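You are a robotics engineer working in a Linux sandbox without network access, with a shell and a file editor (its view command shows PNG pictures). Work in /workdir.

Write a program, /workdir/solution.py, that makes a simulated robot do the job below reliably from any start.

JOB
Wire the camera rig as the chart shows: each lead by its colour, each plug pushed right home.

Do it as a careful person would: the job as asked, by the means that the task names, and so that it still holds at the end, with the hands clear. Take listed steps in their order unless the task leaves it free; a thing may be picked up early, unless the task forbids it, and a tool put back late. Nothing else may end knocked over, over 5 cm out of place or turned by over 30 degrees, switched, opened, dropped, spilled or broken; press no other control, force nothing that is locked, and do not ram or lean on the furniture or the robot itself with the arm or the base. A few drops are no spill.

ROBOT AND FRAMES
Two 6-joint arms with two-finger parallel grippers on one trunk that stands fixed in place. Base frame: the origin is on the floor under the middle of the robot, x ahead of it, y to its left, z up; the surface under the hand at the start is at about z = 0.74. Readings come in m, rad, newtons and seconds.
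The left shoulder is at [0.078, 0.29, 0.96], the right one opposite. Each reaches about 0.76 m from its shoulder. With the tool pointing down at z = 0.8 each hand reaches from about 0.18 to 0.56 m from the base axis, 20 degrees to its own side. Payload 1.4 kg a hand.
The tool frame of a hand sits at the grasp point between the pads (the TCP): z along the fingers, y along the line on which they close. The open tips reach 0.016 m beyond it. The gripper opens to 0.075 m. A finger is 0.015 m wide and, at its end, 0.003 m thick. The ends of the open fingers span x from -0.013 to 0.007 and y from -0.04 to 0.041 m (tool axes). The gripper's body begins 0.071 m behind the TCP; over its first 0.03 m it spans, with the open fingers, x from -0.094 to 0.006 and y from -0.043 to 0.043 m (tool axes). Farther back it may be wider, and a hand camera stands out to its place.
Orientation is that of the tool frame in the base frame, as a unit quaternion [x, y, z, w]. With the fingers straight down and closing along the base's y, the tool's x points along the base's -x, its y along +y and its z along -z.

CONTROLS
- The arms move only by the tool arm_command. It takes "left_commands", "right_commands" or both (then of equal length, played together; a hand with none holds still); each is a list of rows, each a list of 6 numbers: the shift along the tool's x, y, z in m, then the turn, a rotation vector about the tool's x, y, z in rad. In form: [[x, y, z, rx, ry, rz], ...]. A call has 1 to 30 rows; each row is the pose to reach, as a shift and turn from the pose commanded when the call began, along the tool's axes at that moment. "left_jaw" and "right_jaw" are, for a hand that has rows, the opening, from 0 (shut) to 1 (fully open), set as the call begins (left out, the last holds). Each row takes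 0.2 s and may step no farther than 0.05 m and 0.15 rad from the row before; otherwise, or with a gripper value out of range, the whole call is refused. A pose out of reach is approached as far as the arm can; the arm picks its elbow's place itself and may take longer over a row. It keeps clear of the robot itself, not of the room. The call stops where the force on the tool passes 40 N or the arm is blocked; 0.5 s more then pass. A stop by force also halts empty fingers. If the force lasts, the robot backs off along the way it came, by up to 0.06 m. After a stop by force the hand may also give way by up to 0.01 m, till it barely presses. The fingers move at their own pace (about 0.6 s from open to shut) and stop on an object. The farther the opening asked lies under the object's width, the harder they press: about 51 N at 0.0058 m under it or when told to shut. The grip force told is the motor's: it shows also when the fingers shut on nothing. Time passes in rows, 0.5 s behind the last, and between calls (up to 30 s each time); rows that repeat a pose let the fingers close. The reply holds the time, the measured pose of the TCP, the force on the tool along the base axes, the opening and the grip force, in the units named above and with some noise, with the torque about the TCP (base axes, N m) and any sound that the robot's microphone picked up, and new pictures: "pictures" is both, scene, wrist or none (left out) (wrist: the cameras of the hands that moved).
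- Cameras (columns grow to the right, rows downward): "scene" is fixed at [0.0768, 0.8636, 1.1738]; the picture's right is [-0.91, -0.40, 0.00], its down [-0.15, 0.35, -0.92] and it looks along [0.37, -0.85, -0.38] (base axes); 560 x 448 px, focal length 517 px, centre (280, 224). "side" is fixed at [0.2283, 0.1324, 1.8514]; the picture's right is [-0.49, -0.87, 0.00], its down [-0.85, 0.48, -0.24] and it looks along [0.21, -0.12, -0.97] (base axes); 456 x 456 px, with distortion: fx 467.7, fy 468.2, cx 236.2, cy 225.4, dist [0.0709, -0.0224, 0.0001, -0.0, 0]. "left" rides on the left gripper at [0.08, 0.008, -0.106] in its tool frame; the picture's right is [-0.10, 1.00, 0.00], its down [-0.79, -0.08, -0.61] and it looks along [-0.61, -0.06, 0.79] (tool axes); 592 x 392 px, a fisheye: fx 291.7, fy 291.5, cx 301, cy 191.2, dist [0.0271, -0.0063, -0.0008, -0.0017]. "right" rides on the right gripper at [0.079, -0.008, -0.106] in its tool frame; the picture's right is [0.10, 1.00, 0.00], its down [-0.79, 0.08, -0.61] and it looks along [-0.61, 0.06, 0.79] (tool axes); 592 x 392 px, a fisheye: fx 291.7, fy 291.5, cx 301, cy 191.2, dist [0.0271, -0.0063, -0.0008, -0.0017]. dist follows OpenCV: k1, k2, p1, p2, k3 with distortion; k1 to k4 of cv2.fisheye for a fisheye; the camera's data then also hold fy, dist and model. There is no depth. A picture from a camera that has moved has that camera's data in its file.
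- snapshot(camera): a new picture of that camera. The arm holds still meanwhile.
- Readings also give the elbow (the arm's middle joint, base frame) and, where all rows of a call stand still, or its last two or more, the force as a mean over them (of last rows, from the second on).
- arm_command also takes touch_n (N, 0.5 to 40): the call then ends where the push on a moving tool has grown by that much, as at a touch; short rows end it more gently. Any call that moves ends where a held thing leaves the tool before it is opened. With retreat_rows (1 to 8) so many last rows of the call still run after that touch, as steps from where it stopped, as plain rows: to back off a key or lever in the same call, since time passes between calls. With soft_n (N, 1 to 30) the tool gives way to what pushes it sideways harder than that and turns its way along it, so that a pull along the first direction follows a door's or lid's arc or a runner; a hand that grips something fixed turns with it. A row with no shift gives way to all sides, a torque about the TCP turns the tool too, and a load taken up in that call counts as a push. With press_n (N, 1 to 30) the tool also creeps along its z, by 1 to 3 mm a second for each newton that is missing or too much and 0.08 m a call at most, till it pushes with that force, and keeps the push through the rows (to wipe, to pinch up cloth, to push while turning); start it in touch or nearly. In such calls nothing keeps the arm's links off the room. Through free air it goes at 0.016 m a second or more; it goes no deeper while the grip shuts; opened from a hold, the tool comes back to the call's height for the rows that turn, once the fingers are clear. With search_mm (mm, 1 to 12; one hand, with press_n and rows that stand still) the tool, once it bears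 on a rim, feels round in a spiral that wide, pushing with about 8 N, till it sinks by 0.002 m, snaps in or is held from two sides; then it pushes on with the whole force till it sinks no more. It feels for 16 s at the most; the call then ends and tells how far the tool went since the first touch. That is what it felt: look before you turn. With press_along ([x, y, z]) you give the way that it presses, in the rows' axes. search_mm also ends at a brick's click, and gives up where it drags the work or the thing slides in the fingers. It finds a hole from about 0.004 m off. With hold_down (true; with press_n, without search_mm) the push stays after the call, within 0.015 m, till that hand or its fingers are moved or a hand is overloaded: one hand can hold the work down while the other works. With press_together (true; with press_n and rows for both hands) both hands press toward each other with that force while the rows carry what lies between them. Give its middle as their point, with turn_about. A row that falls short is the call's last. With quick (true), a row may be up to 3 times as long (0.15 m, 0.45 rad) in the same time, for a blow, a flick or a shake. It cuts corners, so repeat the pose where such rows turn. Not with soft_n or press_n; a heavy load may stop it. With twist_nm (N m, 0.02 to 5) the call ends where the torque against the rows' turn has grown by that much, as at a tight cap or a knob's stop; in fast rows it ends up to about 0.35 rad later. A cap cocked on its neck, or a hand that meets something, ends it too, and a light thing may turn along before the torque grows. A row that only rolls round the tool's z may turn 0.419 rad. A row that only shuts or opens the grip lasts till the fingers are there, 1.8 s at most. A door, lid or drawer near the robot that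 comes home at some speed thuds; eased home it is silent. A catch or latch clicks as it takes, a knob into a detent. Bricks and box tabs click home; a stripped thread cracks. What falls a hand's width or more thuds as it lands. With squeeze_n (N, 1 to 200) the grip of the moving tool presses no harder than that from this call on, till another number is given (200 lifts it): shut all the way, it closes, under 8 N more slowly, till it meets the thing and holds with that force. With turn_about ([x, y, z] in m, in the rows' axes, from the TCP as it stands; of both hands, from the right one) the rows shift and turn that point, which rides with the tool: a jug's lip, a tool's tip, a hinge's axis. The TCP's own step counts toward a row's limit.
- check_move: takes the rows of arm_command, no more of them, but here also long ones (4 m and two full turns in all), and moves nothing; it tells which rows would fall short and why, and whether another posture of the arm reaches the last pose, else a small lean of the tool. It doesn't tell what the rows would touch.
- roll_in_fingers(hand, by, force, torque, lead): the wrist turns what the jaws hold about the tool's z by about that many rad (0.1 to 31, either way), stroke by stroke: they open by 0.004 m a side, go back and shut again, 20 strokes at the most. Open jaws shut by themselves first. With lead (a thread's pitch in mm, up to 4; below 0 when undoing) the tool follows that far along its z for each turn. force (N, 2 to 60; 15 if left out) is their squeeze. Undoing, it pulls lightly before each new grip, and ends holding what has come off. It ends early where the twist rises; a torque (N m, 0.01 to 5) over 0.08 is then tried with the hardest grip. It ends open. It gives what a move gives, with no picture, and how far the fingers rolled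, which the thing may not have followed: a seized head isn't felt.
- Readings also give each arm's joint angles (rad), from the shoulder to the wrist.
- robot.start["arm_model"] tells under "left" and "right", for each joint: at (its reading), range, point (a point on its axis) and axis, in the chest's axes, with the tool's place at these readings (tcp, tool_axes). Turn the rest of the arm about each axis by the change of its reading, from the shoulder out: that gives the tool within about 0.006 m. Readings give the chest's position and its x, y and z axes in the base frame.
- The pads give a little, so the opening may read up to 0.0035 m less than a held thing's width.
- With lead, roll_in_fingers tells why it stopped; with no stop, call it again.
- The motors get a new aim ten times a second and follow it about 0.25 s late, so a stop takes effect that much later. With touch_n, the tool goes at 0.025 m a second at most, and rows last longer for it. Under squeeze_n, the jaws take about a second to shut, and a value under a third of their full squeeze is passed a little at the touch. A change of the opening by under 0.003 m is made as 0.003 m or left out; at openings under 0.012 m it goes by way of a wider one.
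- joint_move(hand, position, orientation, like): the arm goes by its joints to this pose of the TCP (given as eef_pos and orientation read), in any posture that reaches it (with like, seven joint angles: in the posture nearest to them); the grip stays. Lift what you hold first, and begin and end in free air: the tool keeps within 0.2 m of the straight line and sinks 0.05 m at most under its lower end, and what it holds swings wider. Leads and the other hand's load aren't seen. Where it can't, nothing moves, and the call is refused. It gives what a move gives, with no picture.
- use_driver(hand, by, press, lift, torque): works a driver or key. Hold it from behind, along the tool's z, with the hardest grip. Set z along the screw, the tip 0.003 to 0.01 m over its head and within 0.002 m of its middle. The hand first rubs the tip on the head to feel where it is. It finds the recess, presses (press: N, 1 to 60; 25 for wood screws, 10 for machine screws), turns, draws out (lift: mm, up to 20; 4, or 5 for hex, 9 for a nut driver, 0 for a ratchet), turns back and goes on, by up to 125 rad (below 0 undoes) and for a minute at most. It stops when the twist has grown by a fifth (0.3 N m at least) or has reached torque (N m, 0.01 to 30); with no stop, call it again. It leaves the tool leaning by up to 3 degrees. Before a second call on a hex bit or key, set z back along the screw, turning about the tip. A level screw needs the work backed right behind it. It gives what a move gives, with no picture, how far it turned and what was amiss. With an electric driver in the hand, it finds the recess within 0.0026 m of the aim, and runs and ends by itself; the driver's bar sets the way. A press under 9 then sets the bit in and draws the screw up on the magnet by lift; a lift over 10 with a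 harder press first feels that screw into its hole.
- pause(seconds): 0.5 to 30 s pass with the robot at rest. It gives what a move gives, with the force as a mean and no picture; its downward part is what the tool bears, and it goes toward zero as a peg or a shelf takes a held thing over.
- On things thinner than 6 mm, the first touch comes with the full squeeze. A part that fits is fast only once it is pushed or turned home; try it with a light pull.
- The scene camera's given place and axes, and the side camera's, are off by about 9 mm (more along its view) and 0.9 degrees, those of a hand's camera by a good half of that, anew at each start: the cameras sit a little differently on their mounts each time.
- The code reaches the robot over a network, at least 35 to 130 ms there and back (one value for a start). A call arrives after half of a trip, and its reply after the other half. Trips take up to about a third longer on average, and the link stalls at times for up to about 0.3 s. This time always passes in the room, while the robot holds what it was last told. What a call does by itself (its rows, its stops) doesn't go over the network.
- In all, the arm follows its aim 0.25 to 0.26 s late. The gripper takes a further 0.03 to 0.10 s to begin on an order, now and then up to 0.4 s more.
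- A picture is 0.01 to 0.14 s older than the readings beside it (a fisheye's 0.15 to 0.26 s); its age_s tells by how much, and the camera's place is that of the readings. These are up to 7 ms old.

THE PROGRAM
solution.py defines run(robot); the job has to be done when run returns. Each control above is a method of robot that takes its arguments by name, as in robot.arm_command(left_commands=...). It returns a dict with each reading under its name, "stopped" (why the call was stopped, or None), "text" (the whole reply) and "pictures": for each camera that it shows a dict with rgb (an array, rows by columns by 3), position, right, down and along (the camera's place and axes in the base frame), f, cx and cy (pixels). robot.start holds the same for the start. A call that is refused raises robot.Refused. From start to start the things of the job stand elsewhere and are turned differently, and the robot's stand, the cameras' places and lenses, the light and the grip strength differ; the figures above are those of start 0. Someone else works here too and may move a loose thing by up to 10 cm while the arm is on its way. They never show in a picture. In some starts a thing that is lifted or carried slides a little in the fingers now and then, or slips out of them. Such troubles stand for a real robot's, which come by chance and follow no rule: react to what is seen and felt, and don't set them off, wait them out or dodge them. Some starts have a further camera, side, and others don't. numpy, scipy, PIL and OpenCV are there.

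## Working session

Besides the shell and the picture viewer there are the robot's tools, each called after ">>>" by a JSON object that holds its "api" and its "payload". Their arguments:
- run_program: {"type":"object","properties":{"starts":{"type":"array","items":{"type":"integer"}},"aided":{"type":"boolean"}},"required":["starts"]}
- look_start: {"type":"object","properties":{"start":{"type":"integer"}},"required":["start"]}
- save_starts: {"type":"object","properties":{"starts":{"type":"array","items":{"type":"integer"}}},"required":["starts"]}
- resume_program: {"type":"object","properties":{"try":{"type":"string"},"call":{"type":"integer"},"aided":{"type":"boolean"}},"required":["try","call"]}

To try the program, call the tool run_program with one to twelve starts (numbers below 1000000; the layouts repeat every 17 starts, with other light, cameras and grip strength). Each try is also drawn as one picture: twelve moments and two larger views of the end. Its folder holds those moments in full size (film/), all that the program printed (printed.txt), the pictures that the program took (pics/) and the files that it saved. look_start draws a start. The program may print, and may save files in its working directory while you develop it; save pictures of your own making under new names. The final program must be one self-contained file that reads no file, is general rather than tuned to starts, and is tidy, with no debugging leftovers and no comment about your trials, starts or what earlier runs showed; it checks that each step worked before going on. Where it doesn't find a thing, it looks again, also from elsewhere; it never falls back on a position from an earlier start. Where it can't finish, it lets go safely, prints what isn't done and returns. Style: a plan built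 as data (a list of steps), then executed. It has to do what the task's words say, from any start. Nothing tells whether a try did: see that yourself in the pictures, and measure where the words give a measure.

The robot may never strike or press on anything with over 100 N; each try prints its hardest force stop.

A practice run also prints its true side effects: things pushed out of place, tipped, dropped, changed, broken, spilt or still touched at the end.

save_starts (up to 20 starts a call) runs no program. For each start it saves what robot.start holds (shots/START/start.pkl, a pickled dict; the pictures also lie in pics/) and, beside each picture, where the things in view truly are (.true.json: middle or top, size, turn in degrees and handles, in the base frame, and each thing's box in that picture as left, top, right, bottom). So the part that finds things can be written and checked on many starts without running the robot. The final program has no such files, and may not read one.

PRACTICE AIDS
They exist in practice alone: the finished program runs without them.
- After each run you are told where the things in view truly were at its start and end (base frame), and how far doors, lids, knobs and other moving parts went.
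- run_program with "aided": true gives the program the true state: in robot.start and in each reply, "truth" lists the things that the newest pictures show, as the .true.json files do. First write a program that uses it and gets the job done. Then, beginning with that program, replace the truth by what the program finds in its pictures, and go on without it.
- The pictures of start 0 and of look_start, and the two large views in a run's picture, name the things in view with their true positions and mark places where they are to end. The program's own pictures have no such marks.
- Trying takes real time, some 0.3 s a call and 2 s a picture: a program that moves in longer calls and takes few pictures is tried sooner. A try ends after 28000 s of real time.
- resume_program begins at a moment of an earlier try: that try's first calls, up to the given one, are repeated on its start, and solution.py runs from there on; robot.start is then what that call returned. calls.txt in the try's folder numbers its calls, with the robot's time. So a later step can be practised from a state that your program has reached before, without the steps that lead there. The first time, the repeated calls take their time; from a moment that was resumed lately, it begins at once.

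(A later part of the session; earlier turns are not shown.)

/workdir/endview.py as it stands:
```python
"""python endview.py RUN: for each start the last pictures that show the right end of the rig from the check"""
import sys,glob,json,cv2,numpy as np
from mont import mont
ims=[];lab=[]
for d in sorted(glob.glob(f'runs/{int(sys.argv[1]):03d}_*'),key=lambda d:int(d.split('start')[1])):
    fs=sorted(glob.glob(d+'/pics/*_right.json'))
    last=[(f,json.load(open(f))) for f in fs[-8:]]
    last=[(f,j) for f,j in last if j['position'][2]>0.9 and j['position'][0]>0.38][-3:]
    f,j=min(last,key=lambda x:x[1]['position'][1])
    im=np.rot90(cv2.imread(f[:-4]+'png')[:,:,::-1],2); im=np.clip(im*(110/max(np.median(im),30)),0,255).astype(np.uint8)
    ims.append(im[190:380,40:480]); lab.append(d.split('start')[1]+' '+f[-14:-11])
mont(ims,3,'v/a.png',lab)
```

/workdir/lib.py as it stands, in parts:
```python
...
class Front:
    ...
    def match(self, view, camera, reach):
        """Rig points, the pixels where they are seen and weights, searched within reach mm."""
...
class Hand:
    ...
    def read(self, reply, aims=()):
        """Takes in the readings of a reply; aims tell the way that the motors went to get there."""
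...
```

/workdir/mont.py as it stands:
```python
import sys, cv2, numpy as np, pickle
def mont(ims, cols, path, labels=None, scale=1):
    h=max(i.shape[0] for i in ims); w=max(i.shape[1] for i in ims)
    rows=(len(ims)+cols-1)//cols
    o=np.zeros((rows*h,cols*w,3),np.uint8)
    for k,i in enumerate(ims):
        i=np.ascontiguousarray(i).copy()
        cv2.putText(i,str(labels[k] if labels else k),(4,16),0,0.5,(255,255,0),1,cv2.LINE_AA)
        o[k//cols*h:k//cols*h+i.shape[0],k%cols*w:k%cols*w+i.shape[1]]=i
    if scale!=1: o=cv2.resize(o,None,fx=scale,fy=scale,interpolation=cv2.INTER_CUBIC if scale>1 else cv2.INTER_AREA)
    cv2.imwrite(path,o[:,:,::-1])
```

```bash
cd /workdir && cp solution.py old/final44.py && python endview.py 044; ls runs/044_start414 runs/044_start414/film; ls runs/044_start414/pics | wc -l; cat pv.py; cat runs/044_start414/printed.txt
```

```text
runs/044_start414:
calls.txt
film
film.png
pics
printed.txt
solution.py

runs/044_start414/film:
00_0s.png
01_58s.png
02_103s.png
03_169s.png
04_267s.png
05_375s.png
06_580s.png
07_757s.png
08_934s.png
09_1155s.png
10_1356s.png
11_1617s.png
894
"""python pv.py RUN.START:a-b[,c] [-s scale] [-c cols] [-k crop]: pictures of a run's pics folder"""
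import sys,glob,os,cv2,numpy as np
from dev import rundir
from mont import mont
a=sys.argv[1:]; opt={'-s':'1','-c':'3','-k':'None'}
for k in opt:
    if k in a: i=a.index(k); opt[k]=a[i+1]; del a[i:i+2]
ims=[];lab=[];crop=eval(opt['-k']); sc=float(opt['-s'])
for x in a:
    run,parts=x.split(':')
    for part in parts.split(','):
        lo,_,hi=part.partition('-')
        for n in range(int(lo),int(hi or lo)+1):
            for f in glob.glob(rundir(run)+f'/pics/{n:03d}_*.png'):
                im=np.rot90(cv2.imread(f)[:,:,::-1],2); im=np.clip(im*(110/max(np.median(im),30)),0,255).astype(np.uint8)
                if crop: im=im[crop[1]:crop[3],crop[0]:crop[2]]
                ims.append(cv2.resize(im,None,fx=sc,fy=sc,interpolation=cv2.INTER_CUBIC if sc>1 else cv2.INTER_AREA)); lab.append(f'{run} {n}')
mont(ims,int(opt['-c']),'v/a.png',lab)
Not plugged in: CAMERA B/SYNC, RECORDER/CAM B
```

View /workdir/v/a.png

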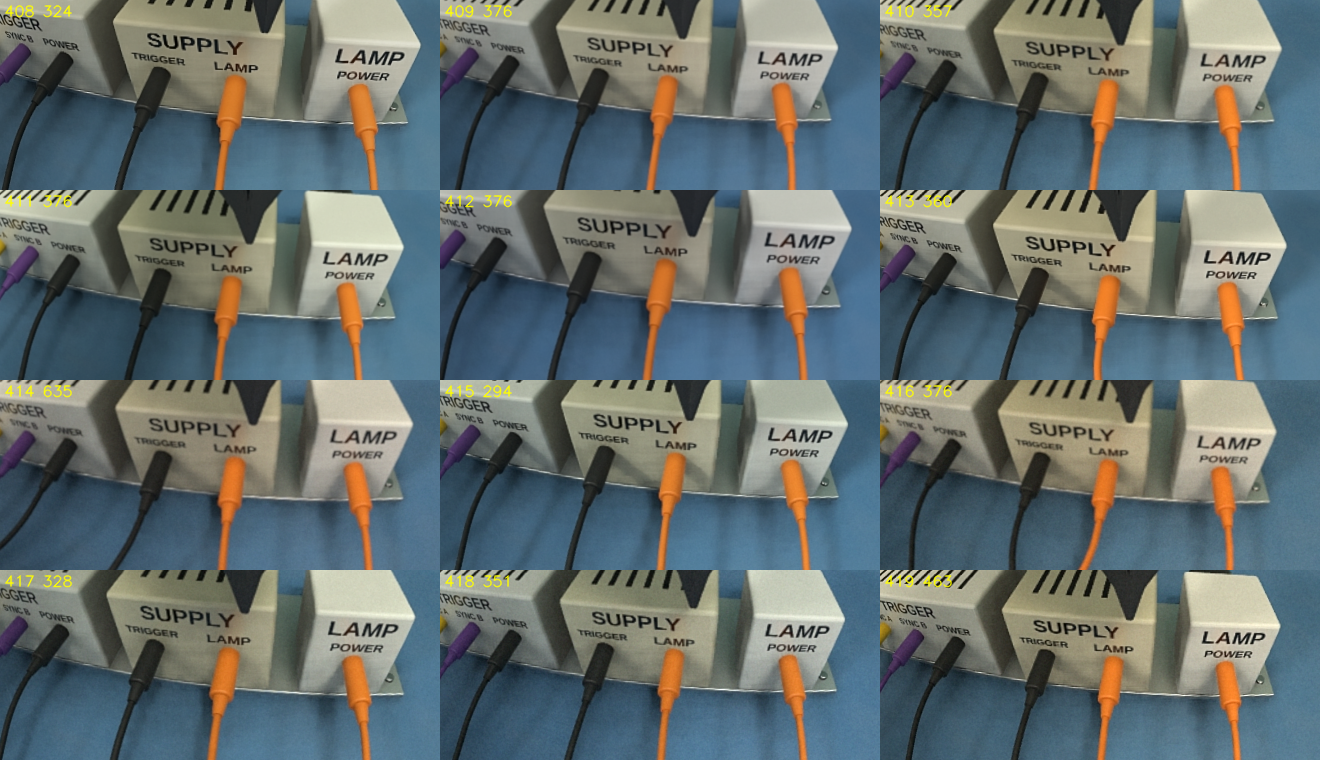

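View /workdir/runs/044_start414/film.png

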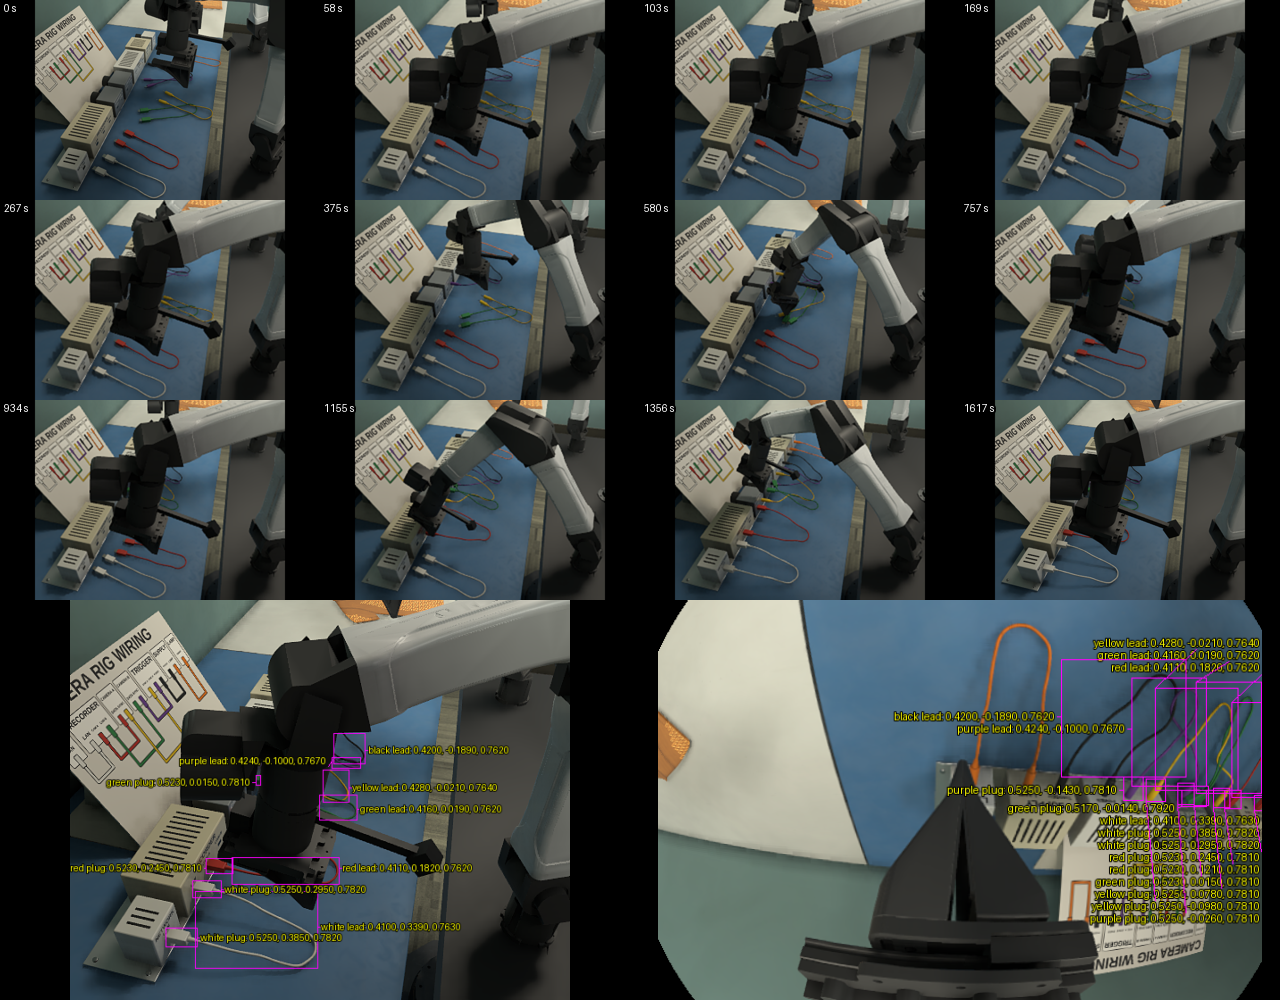

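```bash
cd /workdir && head -c 600 runs/044_start414/calls.txt; echo; awk '{print substr($0,1,60)}' runs/044_start414/calls.txt | sed -n '200,330p' | awk 'NR%6==0'; ls runs/044_start414/pics | sed -n '1,12p'; cat rp.py; cat dev.py
```

```text
1 3.2 s arm_command
2 5.6 s arm_command
3 7.2 s arm_command
4 8.8 s arm_command
5 13.2 s arm_command
6 15.9 s arm_command
7 18.0 s arm_command
8 23.3 s arm_command
9 28.6 s arm_command
10 33.7 s arm_command
11 38.2 s arm_command
12 41.2 s arm_command
13 42.8 s arm_command
14 44.4 s arm_command
15 48.7 s arm_command
16 51.4 s arm_command
17 53.5 s arm_command
18 58.1 s arm_command
19 61.8 s arm_command
20 66.3 s arm_command
21 70.0 s arm_command
22 73.6 s arm_command
23 76.1 s arm_command
24 78.2 s arm_command
25 83.0 s arm_command
26 85.9 s arm_command
27 87.1 s arm_command
28 89.2 s arm_comma
205 524.4 s arm_command
211 545.9 s arm_command
217 560.7 s arm_command
223 577.6 s arm_command
229 592.6 s arm_command
235 603.6 s arm_command
241 614.9 s arm_command
247 624.9 s arm_command
253 642.2 s arm_command
259 656.9 s arm_command
265 670.4 s arm_command
271 686.6 s arm_command
277 697.8 s arm_command
283 718.5 s arm_command
289 735.5 s arm_command
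295 746.7 s arm_command
301 756.7 s arm_command
307 772.1 s arm_command
313 791.9 s arm_command
319 810.7 s arm_command
325 831.7 s arm_command
000_left.json
000_left.png
000_right.json
000_right.png
000_scene.json
000_scene.png
000_side.json
000_side.png
002_left.json
002_left.png
004_left.json
004_left.png
"""python rp.py RUN "[calls]" [crop] [scale] [cols]: replays a run with its own code and draws views"""
import sys, io, contextlib
from dev import *
from mont import mont
def replay(run,want,upto=10**6,quiet=True,src=None):
    g={'__name__':'x'}; exec(compile(src or open(rundir(run)+'/solution.py').read(),'sol','exec'),g)
    D.store=want; D.views=[]
    try:
        with contextlib.redirect_stdout(io.StringIO() if quiet else sys.stdout): harness(g['_run'],None,run,upto)
    except EOFError as e:
        tb=e.__traceback__
        while tb:
            if 'job' in tb.tb_frame.f_locals: g['JOB']=tb.tb_frame.f_locals['job']
            tb=tb.tb_next
    return g
if __name__=='__main__':
    idx=eval(sys.argv[2]); crop=eval(sys.argv[3]) if len(sys.argv)>3 else None
    sc=float(sys.argv[4]) if len(sys.argv)>4 else (2.5 if crop else 1)
    g=replay(sys.argv[1],lambda i,t:i in idx,max(idx)); F=g['Front']()
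    V=list({i:(i,t,v,p) for i,t,v,p in D.views}.values())
    mont([show(v,p,sc,crop,front=F) for i,t,v,p in V],int(sys.argv[5]) if len(sys.argv)>5 else 3,'v/a.png',[f'{i} {t}' for i,t,v,p in V])
"""Development helpers: recorder, replay, debug views."""
import pickle, glob, os, sys, time, json
import numpy as np, cv2
from scipy.spatial.transform import Rotation
np.set_printoptions(suppress=True,linewidth=250,precision=1,floatmode='fixed')
def pp(P): return np.r_[P.p*1000,np.degrees(Rotation.from_matrix(P.R).as_rotvec())]
def dd(d): return np.r_[d[:3]*1000,np.degrees(d[3:])]
def notes(r): return [l for l in r['text'].split('\n') if not l.startswith(('left_','right_','chest','t:','left joints','right joints'))]
def pack(r):
    r=dict(r); r['pictures']={k:{**p,'rgb':cv2.imencode('.png',p['rgb'],[cv2.IMWRITE_PNG_COMPRESSION,1])[1]} for k,p in r.get('pictures',{}).items()}
    return r
def unpack(r):
    r=dict(r); r['pictures']={k:{**p,'rgb':cv2.imdecode(p['rgb'],1)} for k,p in r['pictures'].items()}
    return r
def rundir(n):
    a,_,b=str(n).partition('.')
    return glob.glob(f'/workdir/runs/{int(a):03d}_'+(f'start{b}' if b else '*'))[0]
def load(n):
    f=open(rundir(n)+'/log.pkl','rb'); first=pickle.load(f)
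    if isinstance(first,tuple): return first
    log=[]
    try:
        while True: log.append(pickle.load(f))
    except (EOFError,pickle.UnpicklingError): return first,log
class Rec:
    """Records calls; replays the first n calls of an earlier run before it goes live."""
    def __init__(s,robot,run=None,n=0):
        s.r=robot; s.log=[]; s.old=[]; s.t=0
        s.Refused=robot.Refused if robot else RuntimeError
        if run is None: s.start=robot.start
        else:
            st,log=load(run); s.start=unpack(st); s.old=log[:n]
        s.f=open('log.pkl','wb') if robot else None
        s.put(pack(s.start))
    def put(s,x):
        if s.f: pickle.dump(x,s.f); s.f.flush()
    def __getattr__(s,n):
        def g(**k):
            i=len(s.log)
            if i<len(s.old):
                m,k0,r=s.old[i]; assert m==n,(i,m,n); s.put(s.old[i]); s.old[i]=None; r=unpack(r)
            else:
                if s.r is None: raise EOFError
                r=getattr(s.r,n)(**k); s.put((n,k,pack(r)))
            s.log.append(n)
            s.t=r.get('t',s.t); s.last=r
            if r.get('stopped') or r.get('heard') or 'short' in r['text']: D.say('  !!',n,[l[:90] for l in notes(r) if 'so far' not in l])
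            return r
        return g
    def save(s): pass
class D:
    robot=None; views=[]; store=False; out=None; cap=650
    @classmethod
    def say(c,*a): print(f'[{len(c.robot.log)}]',*a,file=c.out or sys.stdout,flush=True)
    @classmethod
    def keep(c,tag,view,plugs,*a):
        c.say(tag,*a)
        if c.store and c.store(len(c.robot.log),tag): c.views.append((len(c.robot.log),tag,view,list(plugs)))
    @classmethod
    def truth(c,hand,colour):
        return [(t['centre'],t.get('yaw'),t.get('tilt')) for t in hand.reply.get('truth',[]) if t['name']==colour+' plug' and t['centre'][2]>.76]
def show(view,plugs=(),scale=2,crop=None,front=None,mask=False,rot=True):
    im=np.clip(view.rgb*1.25,0,255).astype(np.uint8)
    if mask: im[view.open==0]//=2
    im=cv2.resize(im,None,fx=scale,fy=scale,interpolation=cv2.INTER_CUBIC)
    def dots(uv,c,r=0):
        for u in (uv+.5)*scale-.5:
            if np.isfinite(u).all() and abs(u).max()<1e4: cv2.circle(im,(round(u[0]),round(u[1])),r,c,-1)
    for shape,pose in plugs:
        if (view.camera.inv()@pose.p)[2]>.02: dots(view.project(shape.outline(view,pose)[-2]),(0,255,255))
    if front is not None: dots(view.project(front.points),(255,0,0),1)
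    if crop is not None:
        x0,y0,x1,y1=[int(c*scale) for c in crop]; im=im[max(y0,0):y1,max(x0,0):x1]
    return np.ascontiguousarray(np.rot90(im,2)) if rot else im
def harness(run,robot,old=None,n=0):
    D.robot=Rec(robot,old,n)
    if robot is not None: D.out=open('out.txt','w')
    import io,contextlib
    buf=io.StringIO()
    try:
        with contextlib.redirect_stdout(buf if robot is not None else sys.stdout): run(D.robot)
    finally:
        if robot is not None:
            L=buf.getvalue().strip().split('\n'); print(len(D.robot.log),'calls',len(L)-1,'setbacks;',L[-1])
```

```bash
cd /workdir && ls runs/044_start414/pics | grep png | sed -n '150,270p' | tr '\n' ' '; cat runs/044_start414/pics/300_*.json 2>/dev/null | head -30; python pv.py 44.414:215-290 -s 0.42 -c 6
```

```text
243_left.png 245_right.png 248_left.png 250_right.png 252_left.png 253_left.png 254_left.png 256_left.png 257_left.png 262_left.png 263_left.png 264_left.png 265_left.png 266_left.png 267_left.png 269_left.png 270_left.png 271_left.png 272_left.png 274_left.png 275_left.png 277_left.png 278_left.png 280_left.png 281_left.png 282_left.png 283_left.png 285_left.png 290_left.png 291_left.png 292_left.png 293_left.png 294_left.png 295_left.png 296_left.png 302_left.png 303_left.png 304_left.png 305_left.png 306_left.png 307_left.png 308_left.png 313_left.png 314_left.png 315_left.png 317_left.png 318_left.png 319_left.png 320_left.png 325_left.png 326_left.png 327_left.png 329_right.png 330_right.png 332_right.png 333_right.png 335_right.png 336_right.png 337_right.png 339_right.png 340_right.png 342_right.png 343_right.png 345_right.png 346_right.png 347_right.png 352_right.png 354_left.png 355_left.png 356_left.png 357_left.png 358_left.png 359_left.png 360_left.png 361_left.png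 362_left.png 363_left.png 364_left.png 366_left.png 367_left.png 368_left.png 369_left.png 370_left.png 371_left.png 372_left.png 373_left.png 374_left.png 376_right.png 377_right.png 378_right.png 379_right.png 381_right.png 382_right.png 383_right.png 384_right.png 385_right.png 386_right.png 387_right.png 388_right.png 389_right.png 390_right.png 391_right.png 392_right.png 393_right.png 394_right.png 395_right.png 397_right.png 398_right.png 399_right.png 400_right.png 402_left.png 403_left.png 405_right.png 406_right.png 407_right.png 409_left.png 411_right.png 413_right.png 414_right.png 415_right.png 417_left.png 
```

View /workdir/v/a.png

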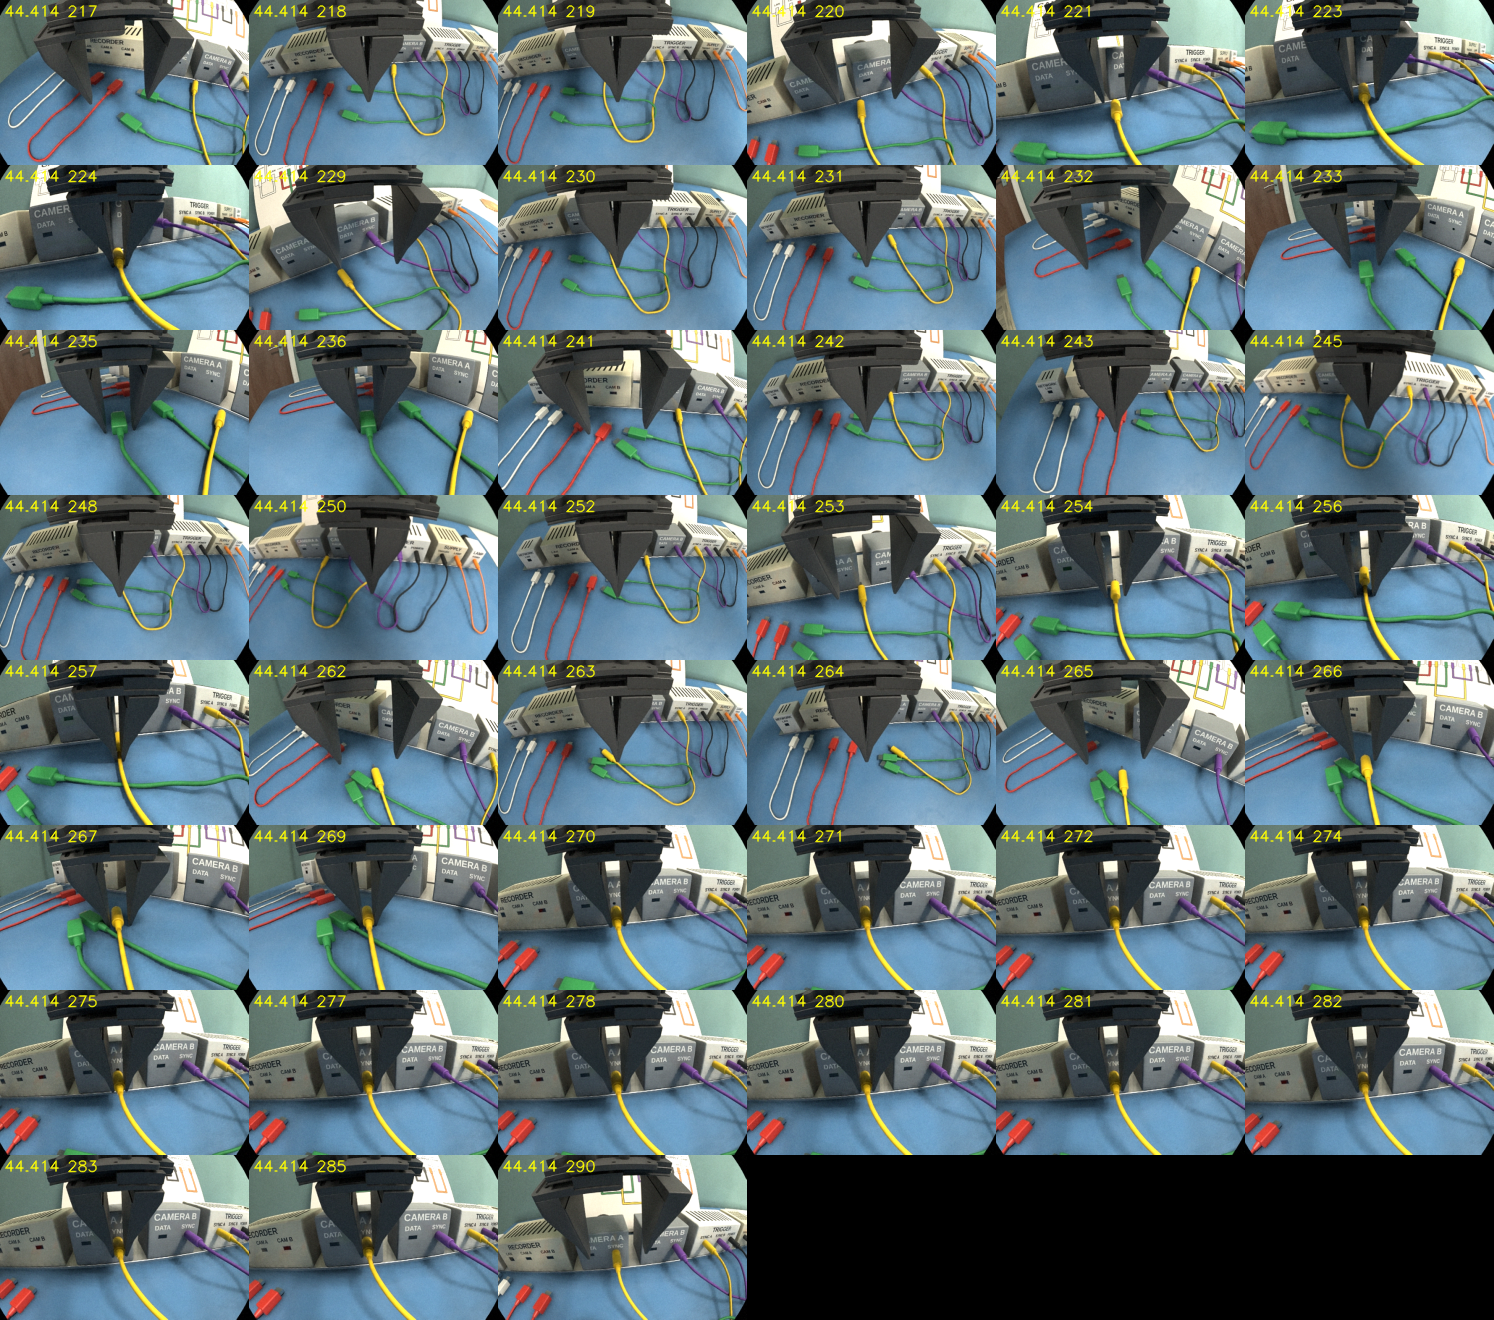

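```bash
cd /workdir && python pv.py 44.414:290-357 -s 0.42 -c 6
```

```text
(no output)
```

View /workdir/v/a.png

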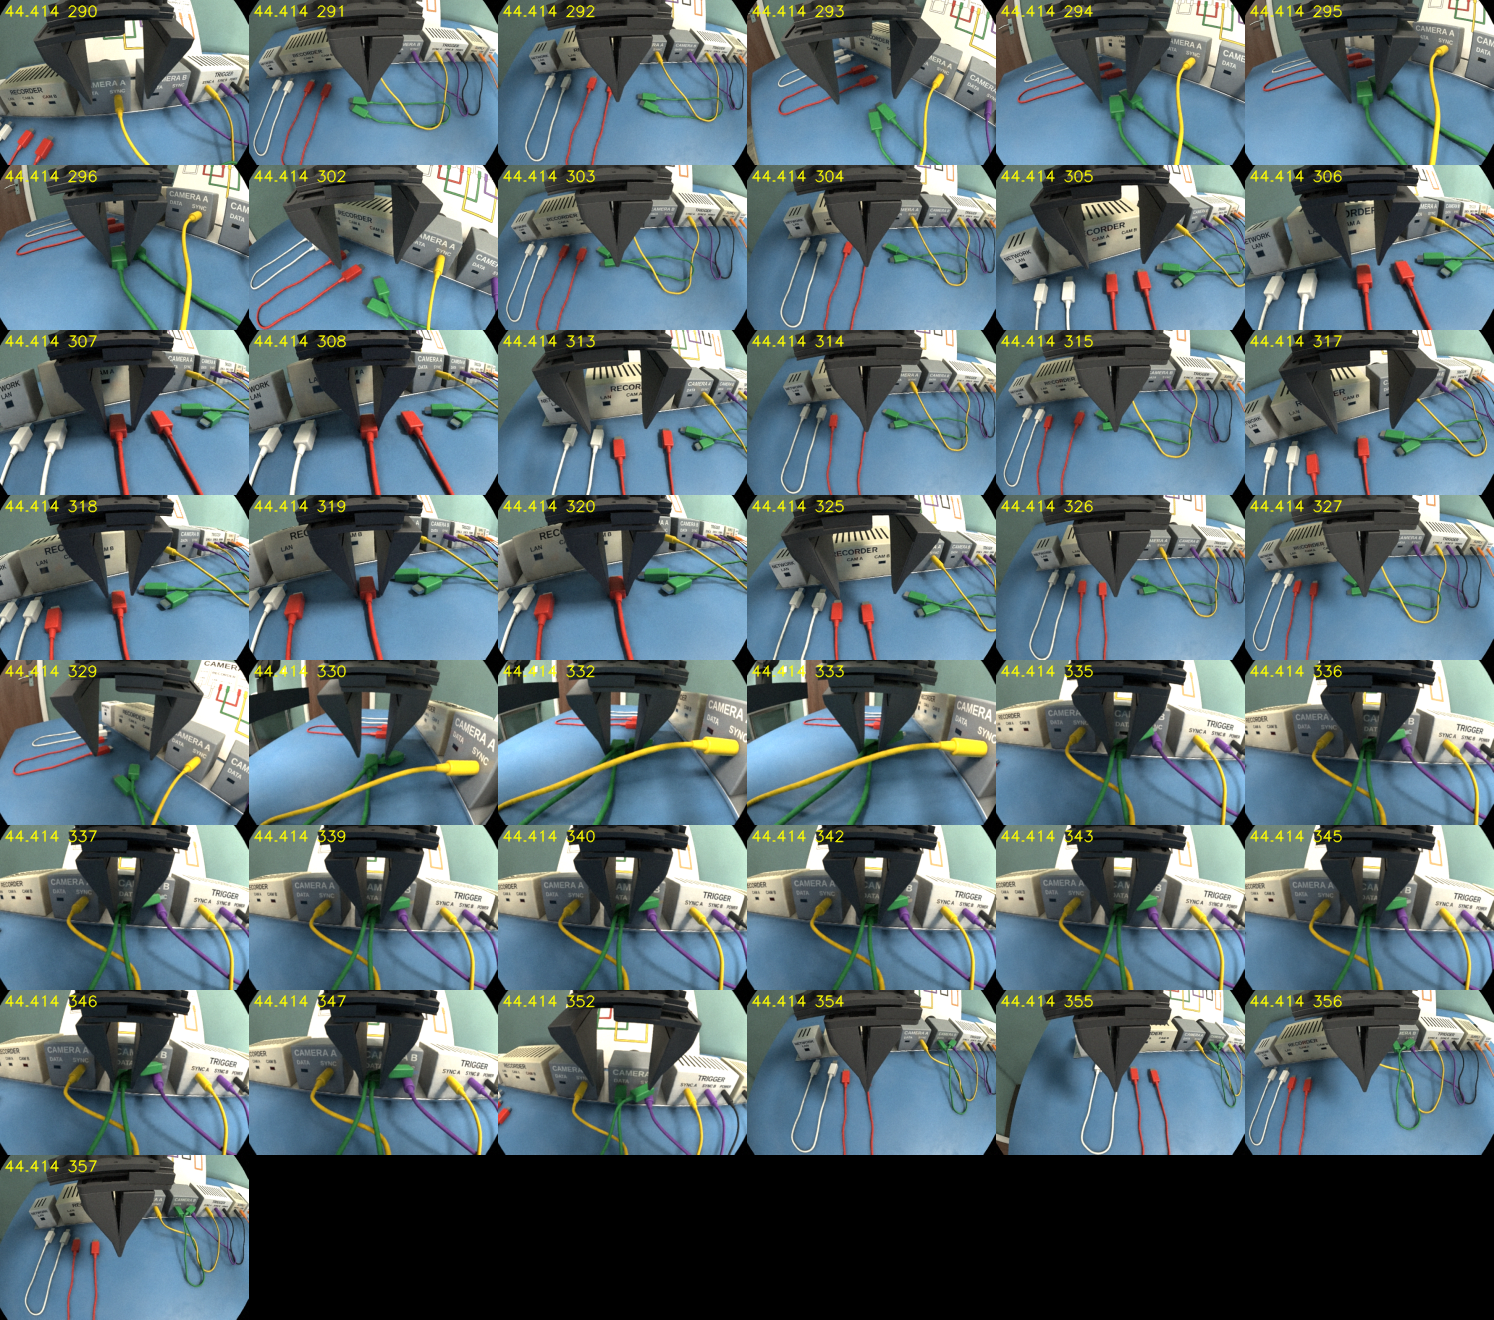

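```bash
cd /workdir && python pv.py 44.414:292,293,302,327,329,352,356,357,358 -s 0.8 -c 3; python - <<'EOF'
import glob,re
L=open('/workdir/runs/044_start414/calls.txt').read().split('\n')
# picture number -> call number: a joint_move counts twice?
n=0
for l in L:
    if not l: continue
    p=l.split()
    if p[3]!='arm_command': print(l,end=' | ')
EOF
```

```text
244 617.8 s joint_move | 
```

View /workdir/v/a.png

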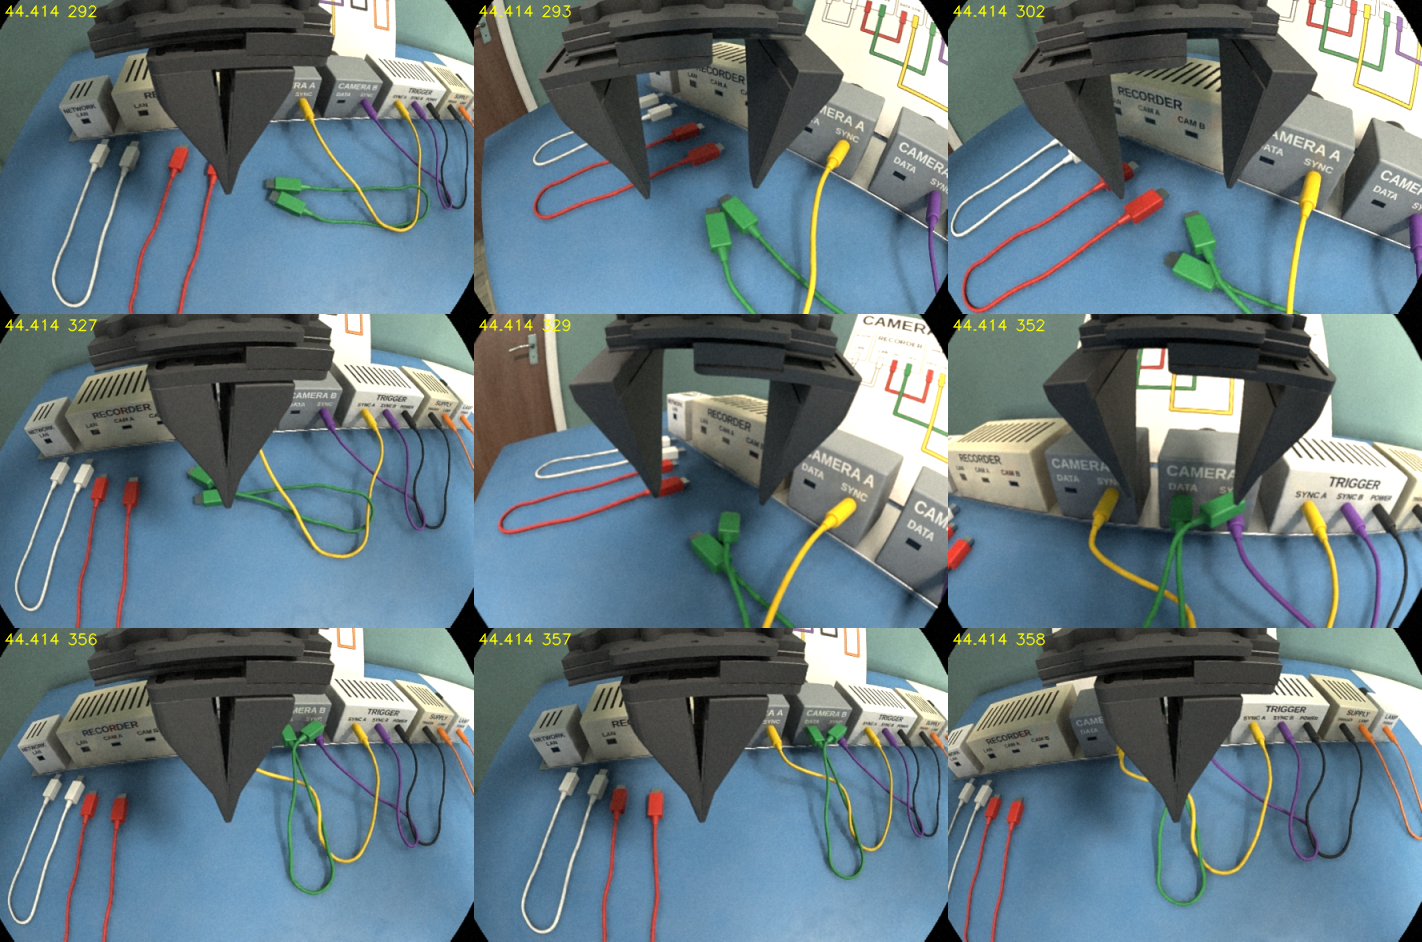

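```bash
cd /workdir && nproc && free -g | head -2 && cat summ.py | head -40 && grep -n "=====\|note" runs/042_start210/out.txt | sed -n 1,24p | cut -c1-220
```

```text
2
               total        used        free      shared  buff/cache   available
Mem:               3           0           3           0           0           3
"""python summ.py RUN: one line a start"""
import sys,re,glob,collections
for d in sorted(glob.glob(f'runs/{int(sys.argv[1]):03d}_*'),key=lambda d:int(d.split('start')[1])):
    L=open(d+'/out.txt').read().split('\n'); o=[]
    for l in L:
        m=re.match(r'\[(\d+)\] (===== search \w+|===== press home \S+|===== \w+|tow \w+|SETBACK .*)',l)
        if m:
            t=m[2]
            o.append(f'{m[1]}:'+t[6:8] if re.fullmatch(r'===== \w+',t) else '>'+t[4:6] if t[:3]=='tow' else '?'+t[13:15] if 'search' in t else f'PRESS({t[17:]})' if 'press' in t[:12] else '!'+t.split()[1]+'('+' '.join(t.split()[-2:])+')')
        if re.match(r'\[\d+\] (topple|parting)',l): o.append(l.split()[1][:4].upper())
        if 'pop' in l and '!!' in l: o.append('POP')
    print(d.split('start')[1],' '.join(o))
4:[7] note 33 [ 0.6 -0.6 -2.9  0.5 -0.4  0.2] bl(-13,-233,-18 s1.22 c0.00 v0.00 t17) pu(-28,-107,11 s1.27 c0.00 v0.00 t22) pu(-56,-63,41 s1.21 c0.00 v0.00 t22) ye(-128,11,-16 s1.34 c0.11 v0.00 t14) ye(-141,-45,-25 s1.29 
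5:[8] note 29 [-0.4 -1.0  0.9 -0.4 -0.3  0.3] pu(-28,-107,11 s1.22 c0.00 v0.00 t22) pu(-56,-63,39 s1.20 c0.00 v0.00 t22) ye(-142,-44,-25 s1.29 c0.16 v0.00 t19) ye(-129,12,-17 s1.27 c0.07 v0.00 t18) gr(-93,132,23 s1.34 c0
6:[9] note 19 [ 0.5 -0.9  0.8 -0.5 -0.2  0.1] ye(-129,14,-16 s1.23 c0.23 v0.00 t22) gr(-93,133,24 s1.28 c0.00 v0.00 t22) gr(-72,88,25 s1.25 c0.00 v0.00 t22) re(-56,198,-17 s1.27 c0.12 v0.00 t22) reE(-47,245,-19 s0.90 c0.
7:[10] note 14 [ 0.2 -0.6  0.5 -0.4 -0.1  0.1] gr(-94,134,23 s1.23 c0.00 v0.00 t22) re(-41,247,-17 s1.22 c0.11 v0.00 t22) re(-56,199,-17 s1.36 c0.25 v0.00 t22) wh(-23,310,-15 s1.06 c0.21 v0.00 t22)
11:[17] note 37 [-1.2  0.2 -0.3 -0.3 -0.4 -0.3] or(-131,-330,-10 s1.33 c0.17 v0.00 t15) or(-139,-379,-10 s1.33 c0.06 v0.00 t9) bl(-19,-230,-18 s0.96 c0.02 v0.00 t22) bl(-30,-280,-21 s1.20 c0.03 v0.00 t22) pu(-28,-107,12 
12:[18] note 33 [-0.5  0.3  0.6  0.5 -0.2 -0.1] or(-139,-380,-10 s1.36 c0.11 v0.00 t11) or(-131,-331,-10 s1.35 c0.10 v0.00 t12) bl(-12,-232,-17 s1.22 c0.00 v0.00 t22) bl(-30,-280,-20 s1.35 c0.00 v0.00 t22) pu(-56,-63,41 
13:[19] note 24 [ 0.2  1.2  0.7  0.5 -0.3 -0.2] or(-139,-381,-9 s1.36 c0.11 v0.00 t10) or(-131,-331,-9 s1.38 c0.05 v0.00 t11) pu(-28,-106,12 s1.23 c0.00 v0.00 t22) pu(-56,-63,43 s1.27 c0.00 v0.00 t22) ye(-141,-47,-23 s1.
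14:[20] note 16 [-0.1 -0.0  0.6  0.5 -0.1 -0.1] or(-131,-332,-9 s1.32 c0.00 v0.00 t16) or(-139,-381,-9 s1.37 c0.00 v0.00 t12) bl(-12,-232,-16 s1.23 c0.00 v0.00 t22) bl(-30,-280,-19 s1.23 c0.00 v0.00 t22) pu(-28,-106,14 s
15:[20] ===== orange LAMP/POWER [-138.9 -381.4  -35.4    0.0    0.0   -8.7] try 1
16:[21] note 23 [ 0.1  0.4 -0.8  0.1 -0.0 -0.0] or(-132,-332,-9 s1.38 c0.00 v0.00 t9) or(-140,-381,-9 s1.38 c0.01 v0.00 t7) bl(-11,-231,-15 s1.25 c0.00 v0.00 t22)
32:[32] note 24 [ 0.1 -0.2  0.4  0.0 -0.2  0.1] or(-68,-284,34 s1.31 c0.01 v0.00 t2) bl(-30,-280,-19 s1.25 c0.38 v0.00 t14) bl(-11,-231,-14 s1.27 c0.00 v0.00 t14)
33:[33] note 20 [ 0.3 -0.3  0.4 -0.3 -0.2  0.1] pu(-28,-106,13 s1.25 c0.00 v0.00 t22) pu(-56,-63,43 s1.26 c0.00 v0.00 t22) ye(-141,-48,-23 s1.29 c0.00 v0.00 t15)
34:[34] note 25 [ 0.0 -0.5 -0.3 -0.5  0.0  0.1] or(-68,-283,33 s1.34 c0.10 v0.00 t22) bl(-30,-280,-20 s1.33 c0.28 v0.00 t22) pu(-28,-107,12 s1.24 c0.00 v0.00 t22) pu(-56,-63,43 s1.29 c0.00 v0.00 t22) ye(-129,9,-16 s1.32 
35:[34] ===== orange SUPPLY/LAMP [ -68.4 -283.2  -35.4    0.0    0.0   32.7] try 1
36:[35] note 14 [-1.7 -0.6  0.2  0.1  0.3  0.2] or(-68,-284,33 s1.30 c0.04 v0.00 t8) bl(-11,-231,-14 s1.15 c0.00 v0.00 t22) bl(-30,-280,-19 s1.31 c0.34 v0.00 t22)
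56:[49] note 24 [ 0.3  0.0  0.7 -0.0 -0.2  0.0] bl(-11,-232,-15 s1.22 c0.00 v0.00 t16) bl(-29,-280,-19 s1.38 c0.00 v0.00 t8) pu(-28,-106,14 s1.25 c0.00 v0.00 t11) pu(-56,-63,44 s1.20 c0.00 v0.00 t14)
57:[50] note 21 [ 0.8 -0.0  0.1 -0.1 -0.4  0.0] pu(-27,-107,13 s1.28 c0.00 v0.00 t22) pu(-56,-63,43 s1.30 c0.00 v0.00 t22) ye(-141,-48,-23 s1.27 c0.00 v0.00 t20) ye(-129,9,-16 s1.29 c0.00 v0.00 t16)
58:[51] note 27 [ 0.2 -0.2 -0.6 -0.5 -0.1  0.1] bl(-12,-233,-17 s1.24 c0.00 v0.00 t22) bl(-30,-280,-20 s1.33 c0.00 v0.00 t22) pu(-56,-63,42 s1.30 c0.00 v0.00 t22) ye(-129,9,-16 s1.33 c0.00 v0.00 t22) ye(-141,-48,-23 s1.3
59:[51] ===== black TRIGGER/POWER [ -12.1 -232.5  -35.3    0.0    0.0  -16.6] try 1
60:[52] note 26 [-1.0 -0.6  0.9  0.1  0.2  0.1] bl(-11,-232,-16 s1.11 c0.00 v0.00 t12) bl(-30,-281,-21 s1.35 c0.00 v0.00 t11) pu(-27,-107,13 s1.34 c0.00 v0.00 t8) pu(-56,-63,43 s1.28 c0.00 v0.00 t8)
68:[60] note 22 [ 0.3  0.1 -0.0 -0.1 -0.1 -0.2] bl(-64,-261,-15 s1.24 c0.00 v0.00 t8) bl(-58,-224,-19 s1.36 c0.00 v0.00 t8) pu(-27,-107,12 s1.29 c0.00 v0.00 t11) pu(-56,-63,42 s1.29 c0.00 v0.00 t12)
69:[61] note 21 [ 0.2  0.5  0.1  0.1 -0.2 -0.2] pu(-28,-107,13 s1.29 c0.00 v0.00 t22) pu(-56,-63,42 s1.24 c0.00 v0.00 t22) ye(-129,8,-17 s1.28 c0.00 v0.00 t19) ye(-141,-48,-22 s1.31 c0.00 v0.00 t21)
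70:[62] note 28 [-0.0  0.2 -0.5 -0.3 -0.0  0.1] bl(-64,-261,-15 s1.30 c0.00 v0.00 t22) bl(-58,-224,-19 s1.38 c0.00 v0.00 t22) pu(-56,-63,42 s1.27 c0.00 v0.00 t22) ye(-129,9,-16 s1.33 c0.00 v0.00 t22) ye(-142,-48,-23 s1.2
71:[62] ===== black SUPPLY/TRIGGER [ -64.2 -261.3  -35.3    0.0    0.0  -15.1] try 1
```

```bash
cd /workdir && cat > touch.py <<'EOF'
import re,glob,sys,numpy as np
def line(x,y,a,n=81):
    s=np.arange(-8,n)[:,None]; a=np.radians(a); return np.array([x,y])-s*np.array([np.cos(a),np.sin(a)])
tot=0
for d in sorted(glob.glob('runs/03[5-9]_*')+glob.glob('runs/04[0-3]_*')):
    try: L=open(d+'/out.txt').read().split('\n')
    except OSError: continue
    last=None
    for i,l in enumerate(L):
        if '] note ' in l: last=l
        m=re.match(r'\[(\d+)\] ===== (\w+) (\S+) \[',l)
        if m and m[2] not in('search','press'):
            nx=L[i+1]
            if '] note ' not in nx: continue
            P=[tuple(map(float,p)) for p in re.findall(m[2][:2]+r'E?\((-?\d+),(-?\d+),(-?\d+)',nx)]
            if len(P)==2:
                tot+=1
                g=np.linalg.norm(line(*P[0])[:,None]-line(*P[1]),axis=2); k=np.unravel_index(g.argmin(),g.shape)
                if g.min()<6:
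                    print(d[5:],m[1],m[2],m[3],P,round(g.min()),k[0]-8,k[1]-8,'->',L[i+2].split()[1], [x.split('] ')[1][:40] for x in L[i+2:i+30] if 'SETBACK' in x or 'search' in x][:2])
print(tot)
EOF
python touch.py
```

```text
173
```

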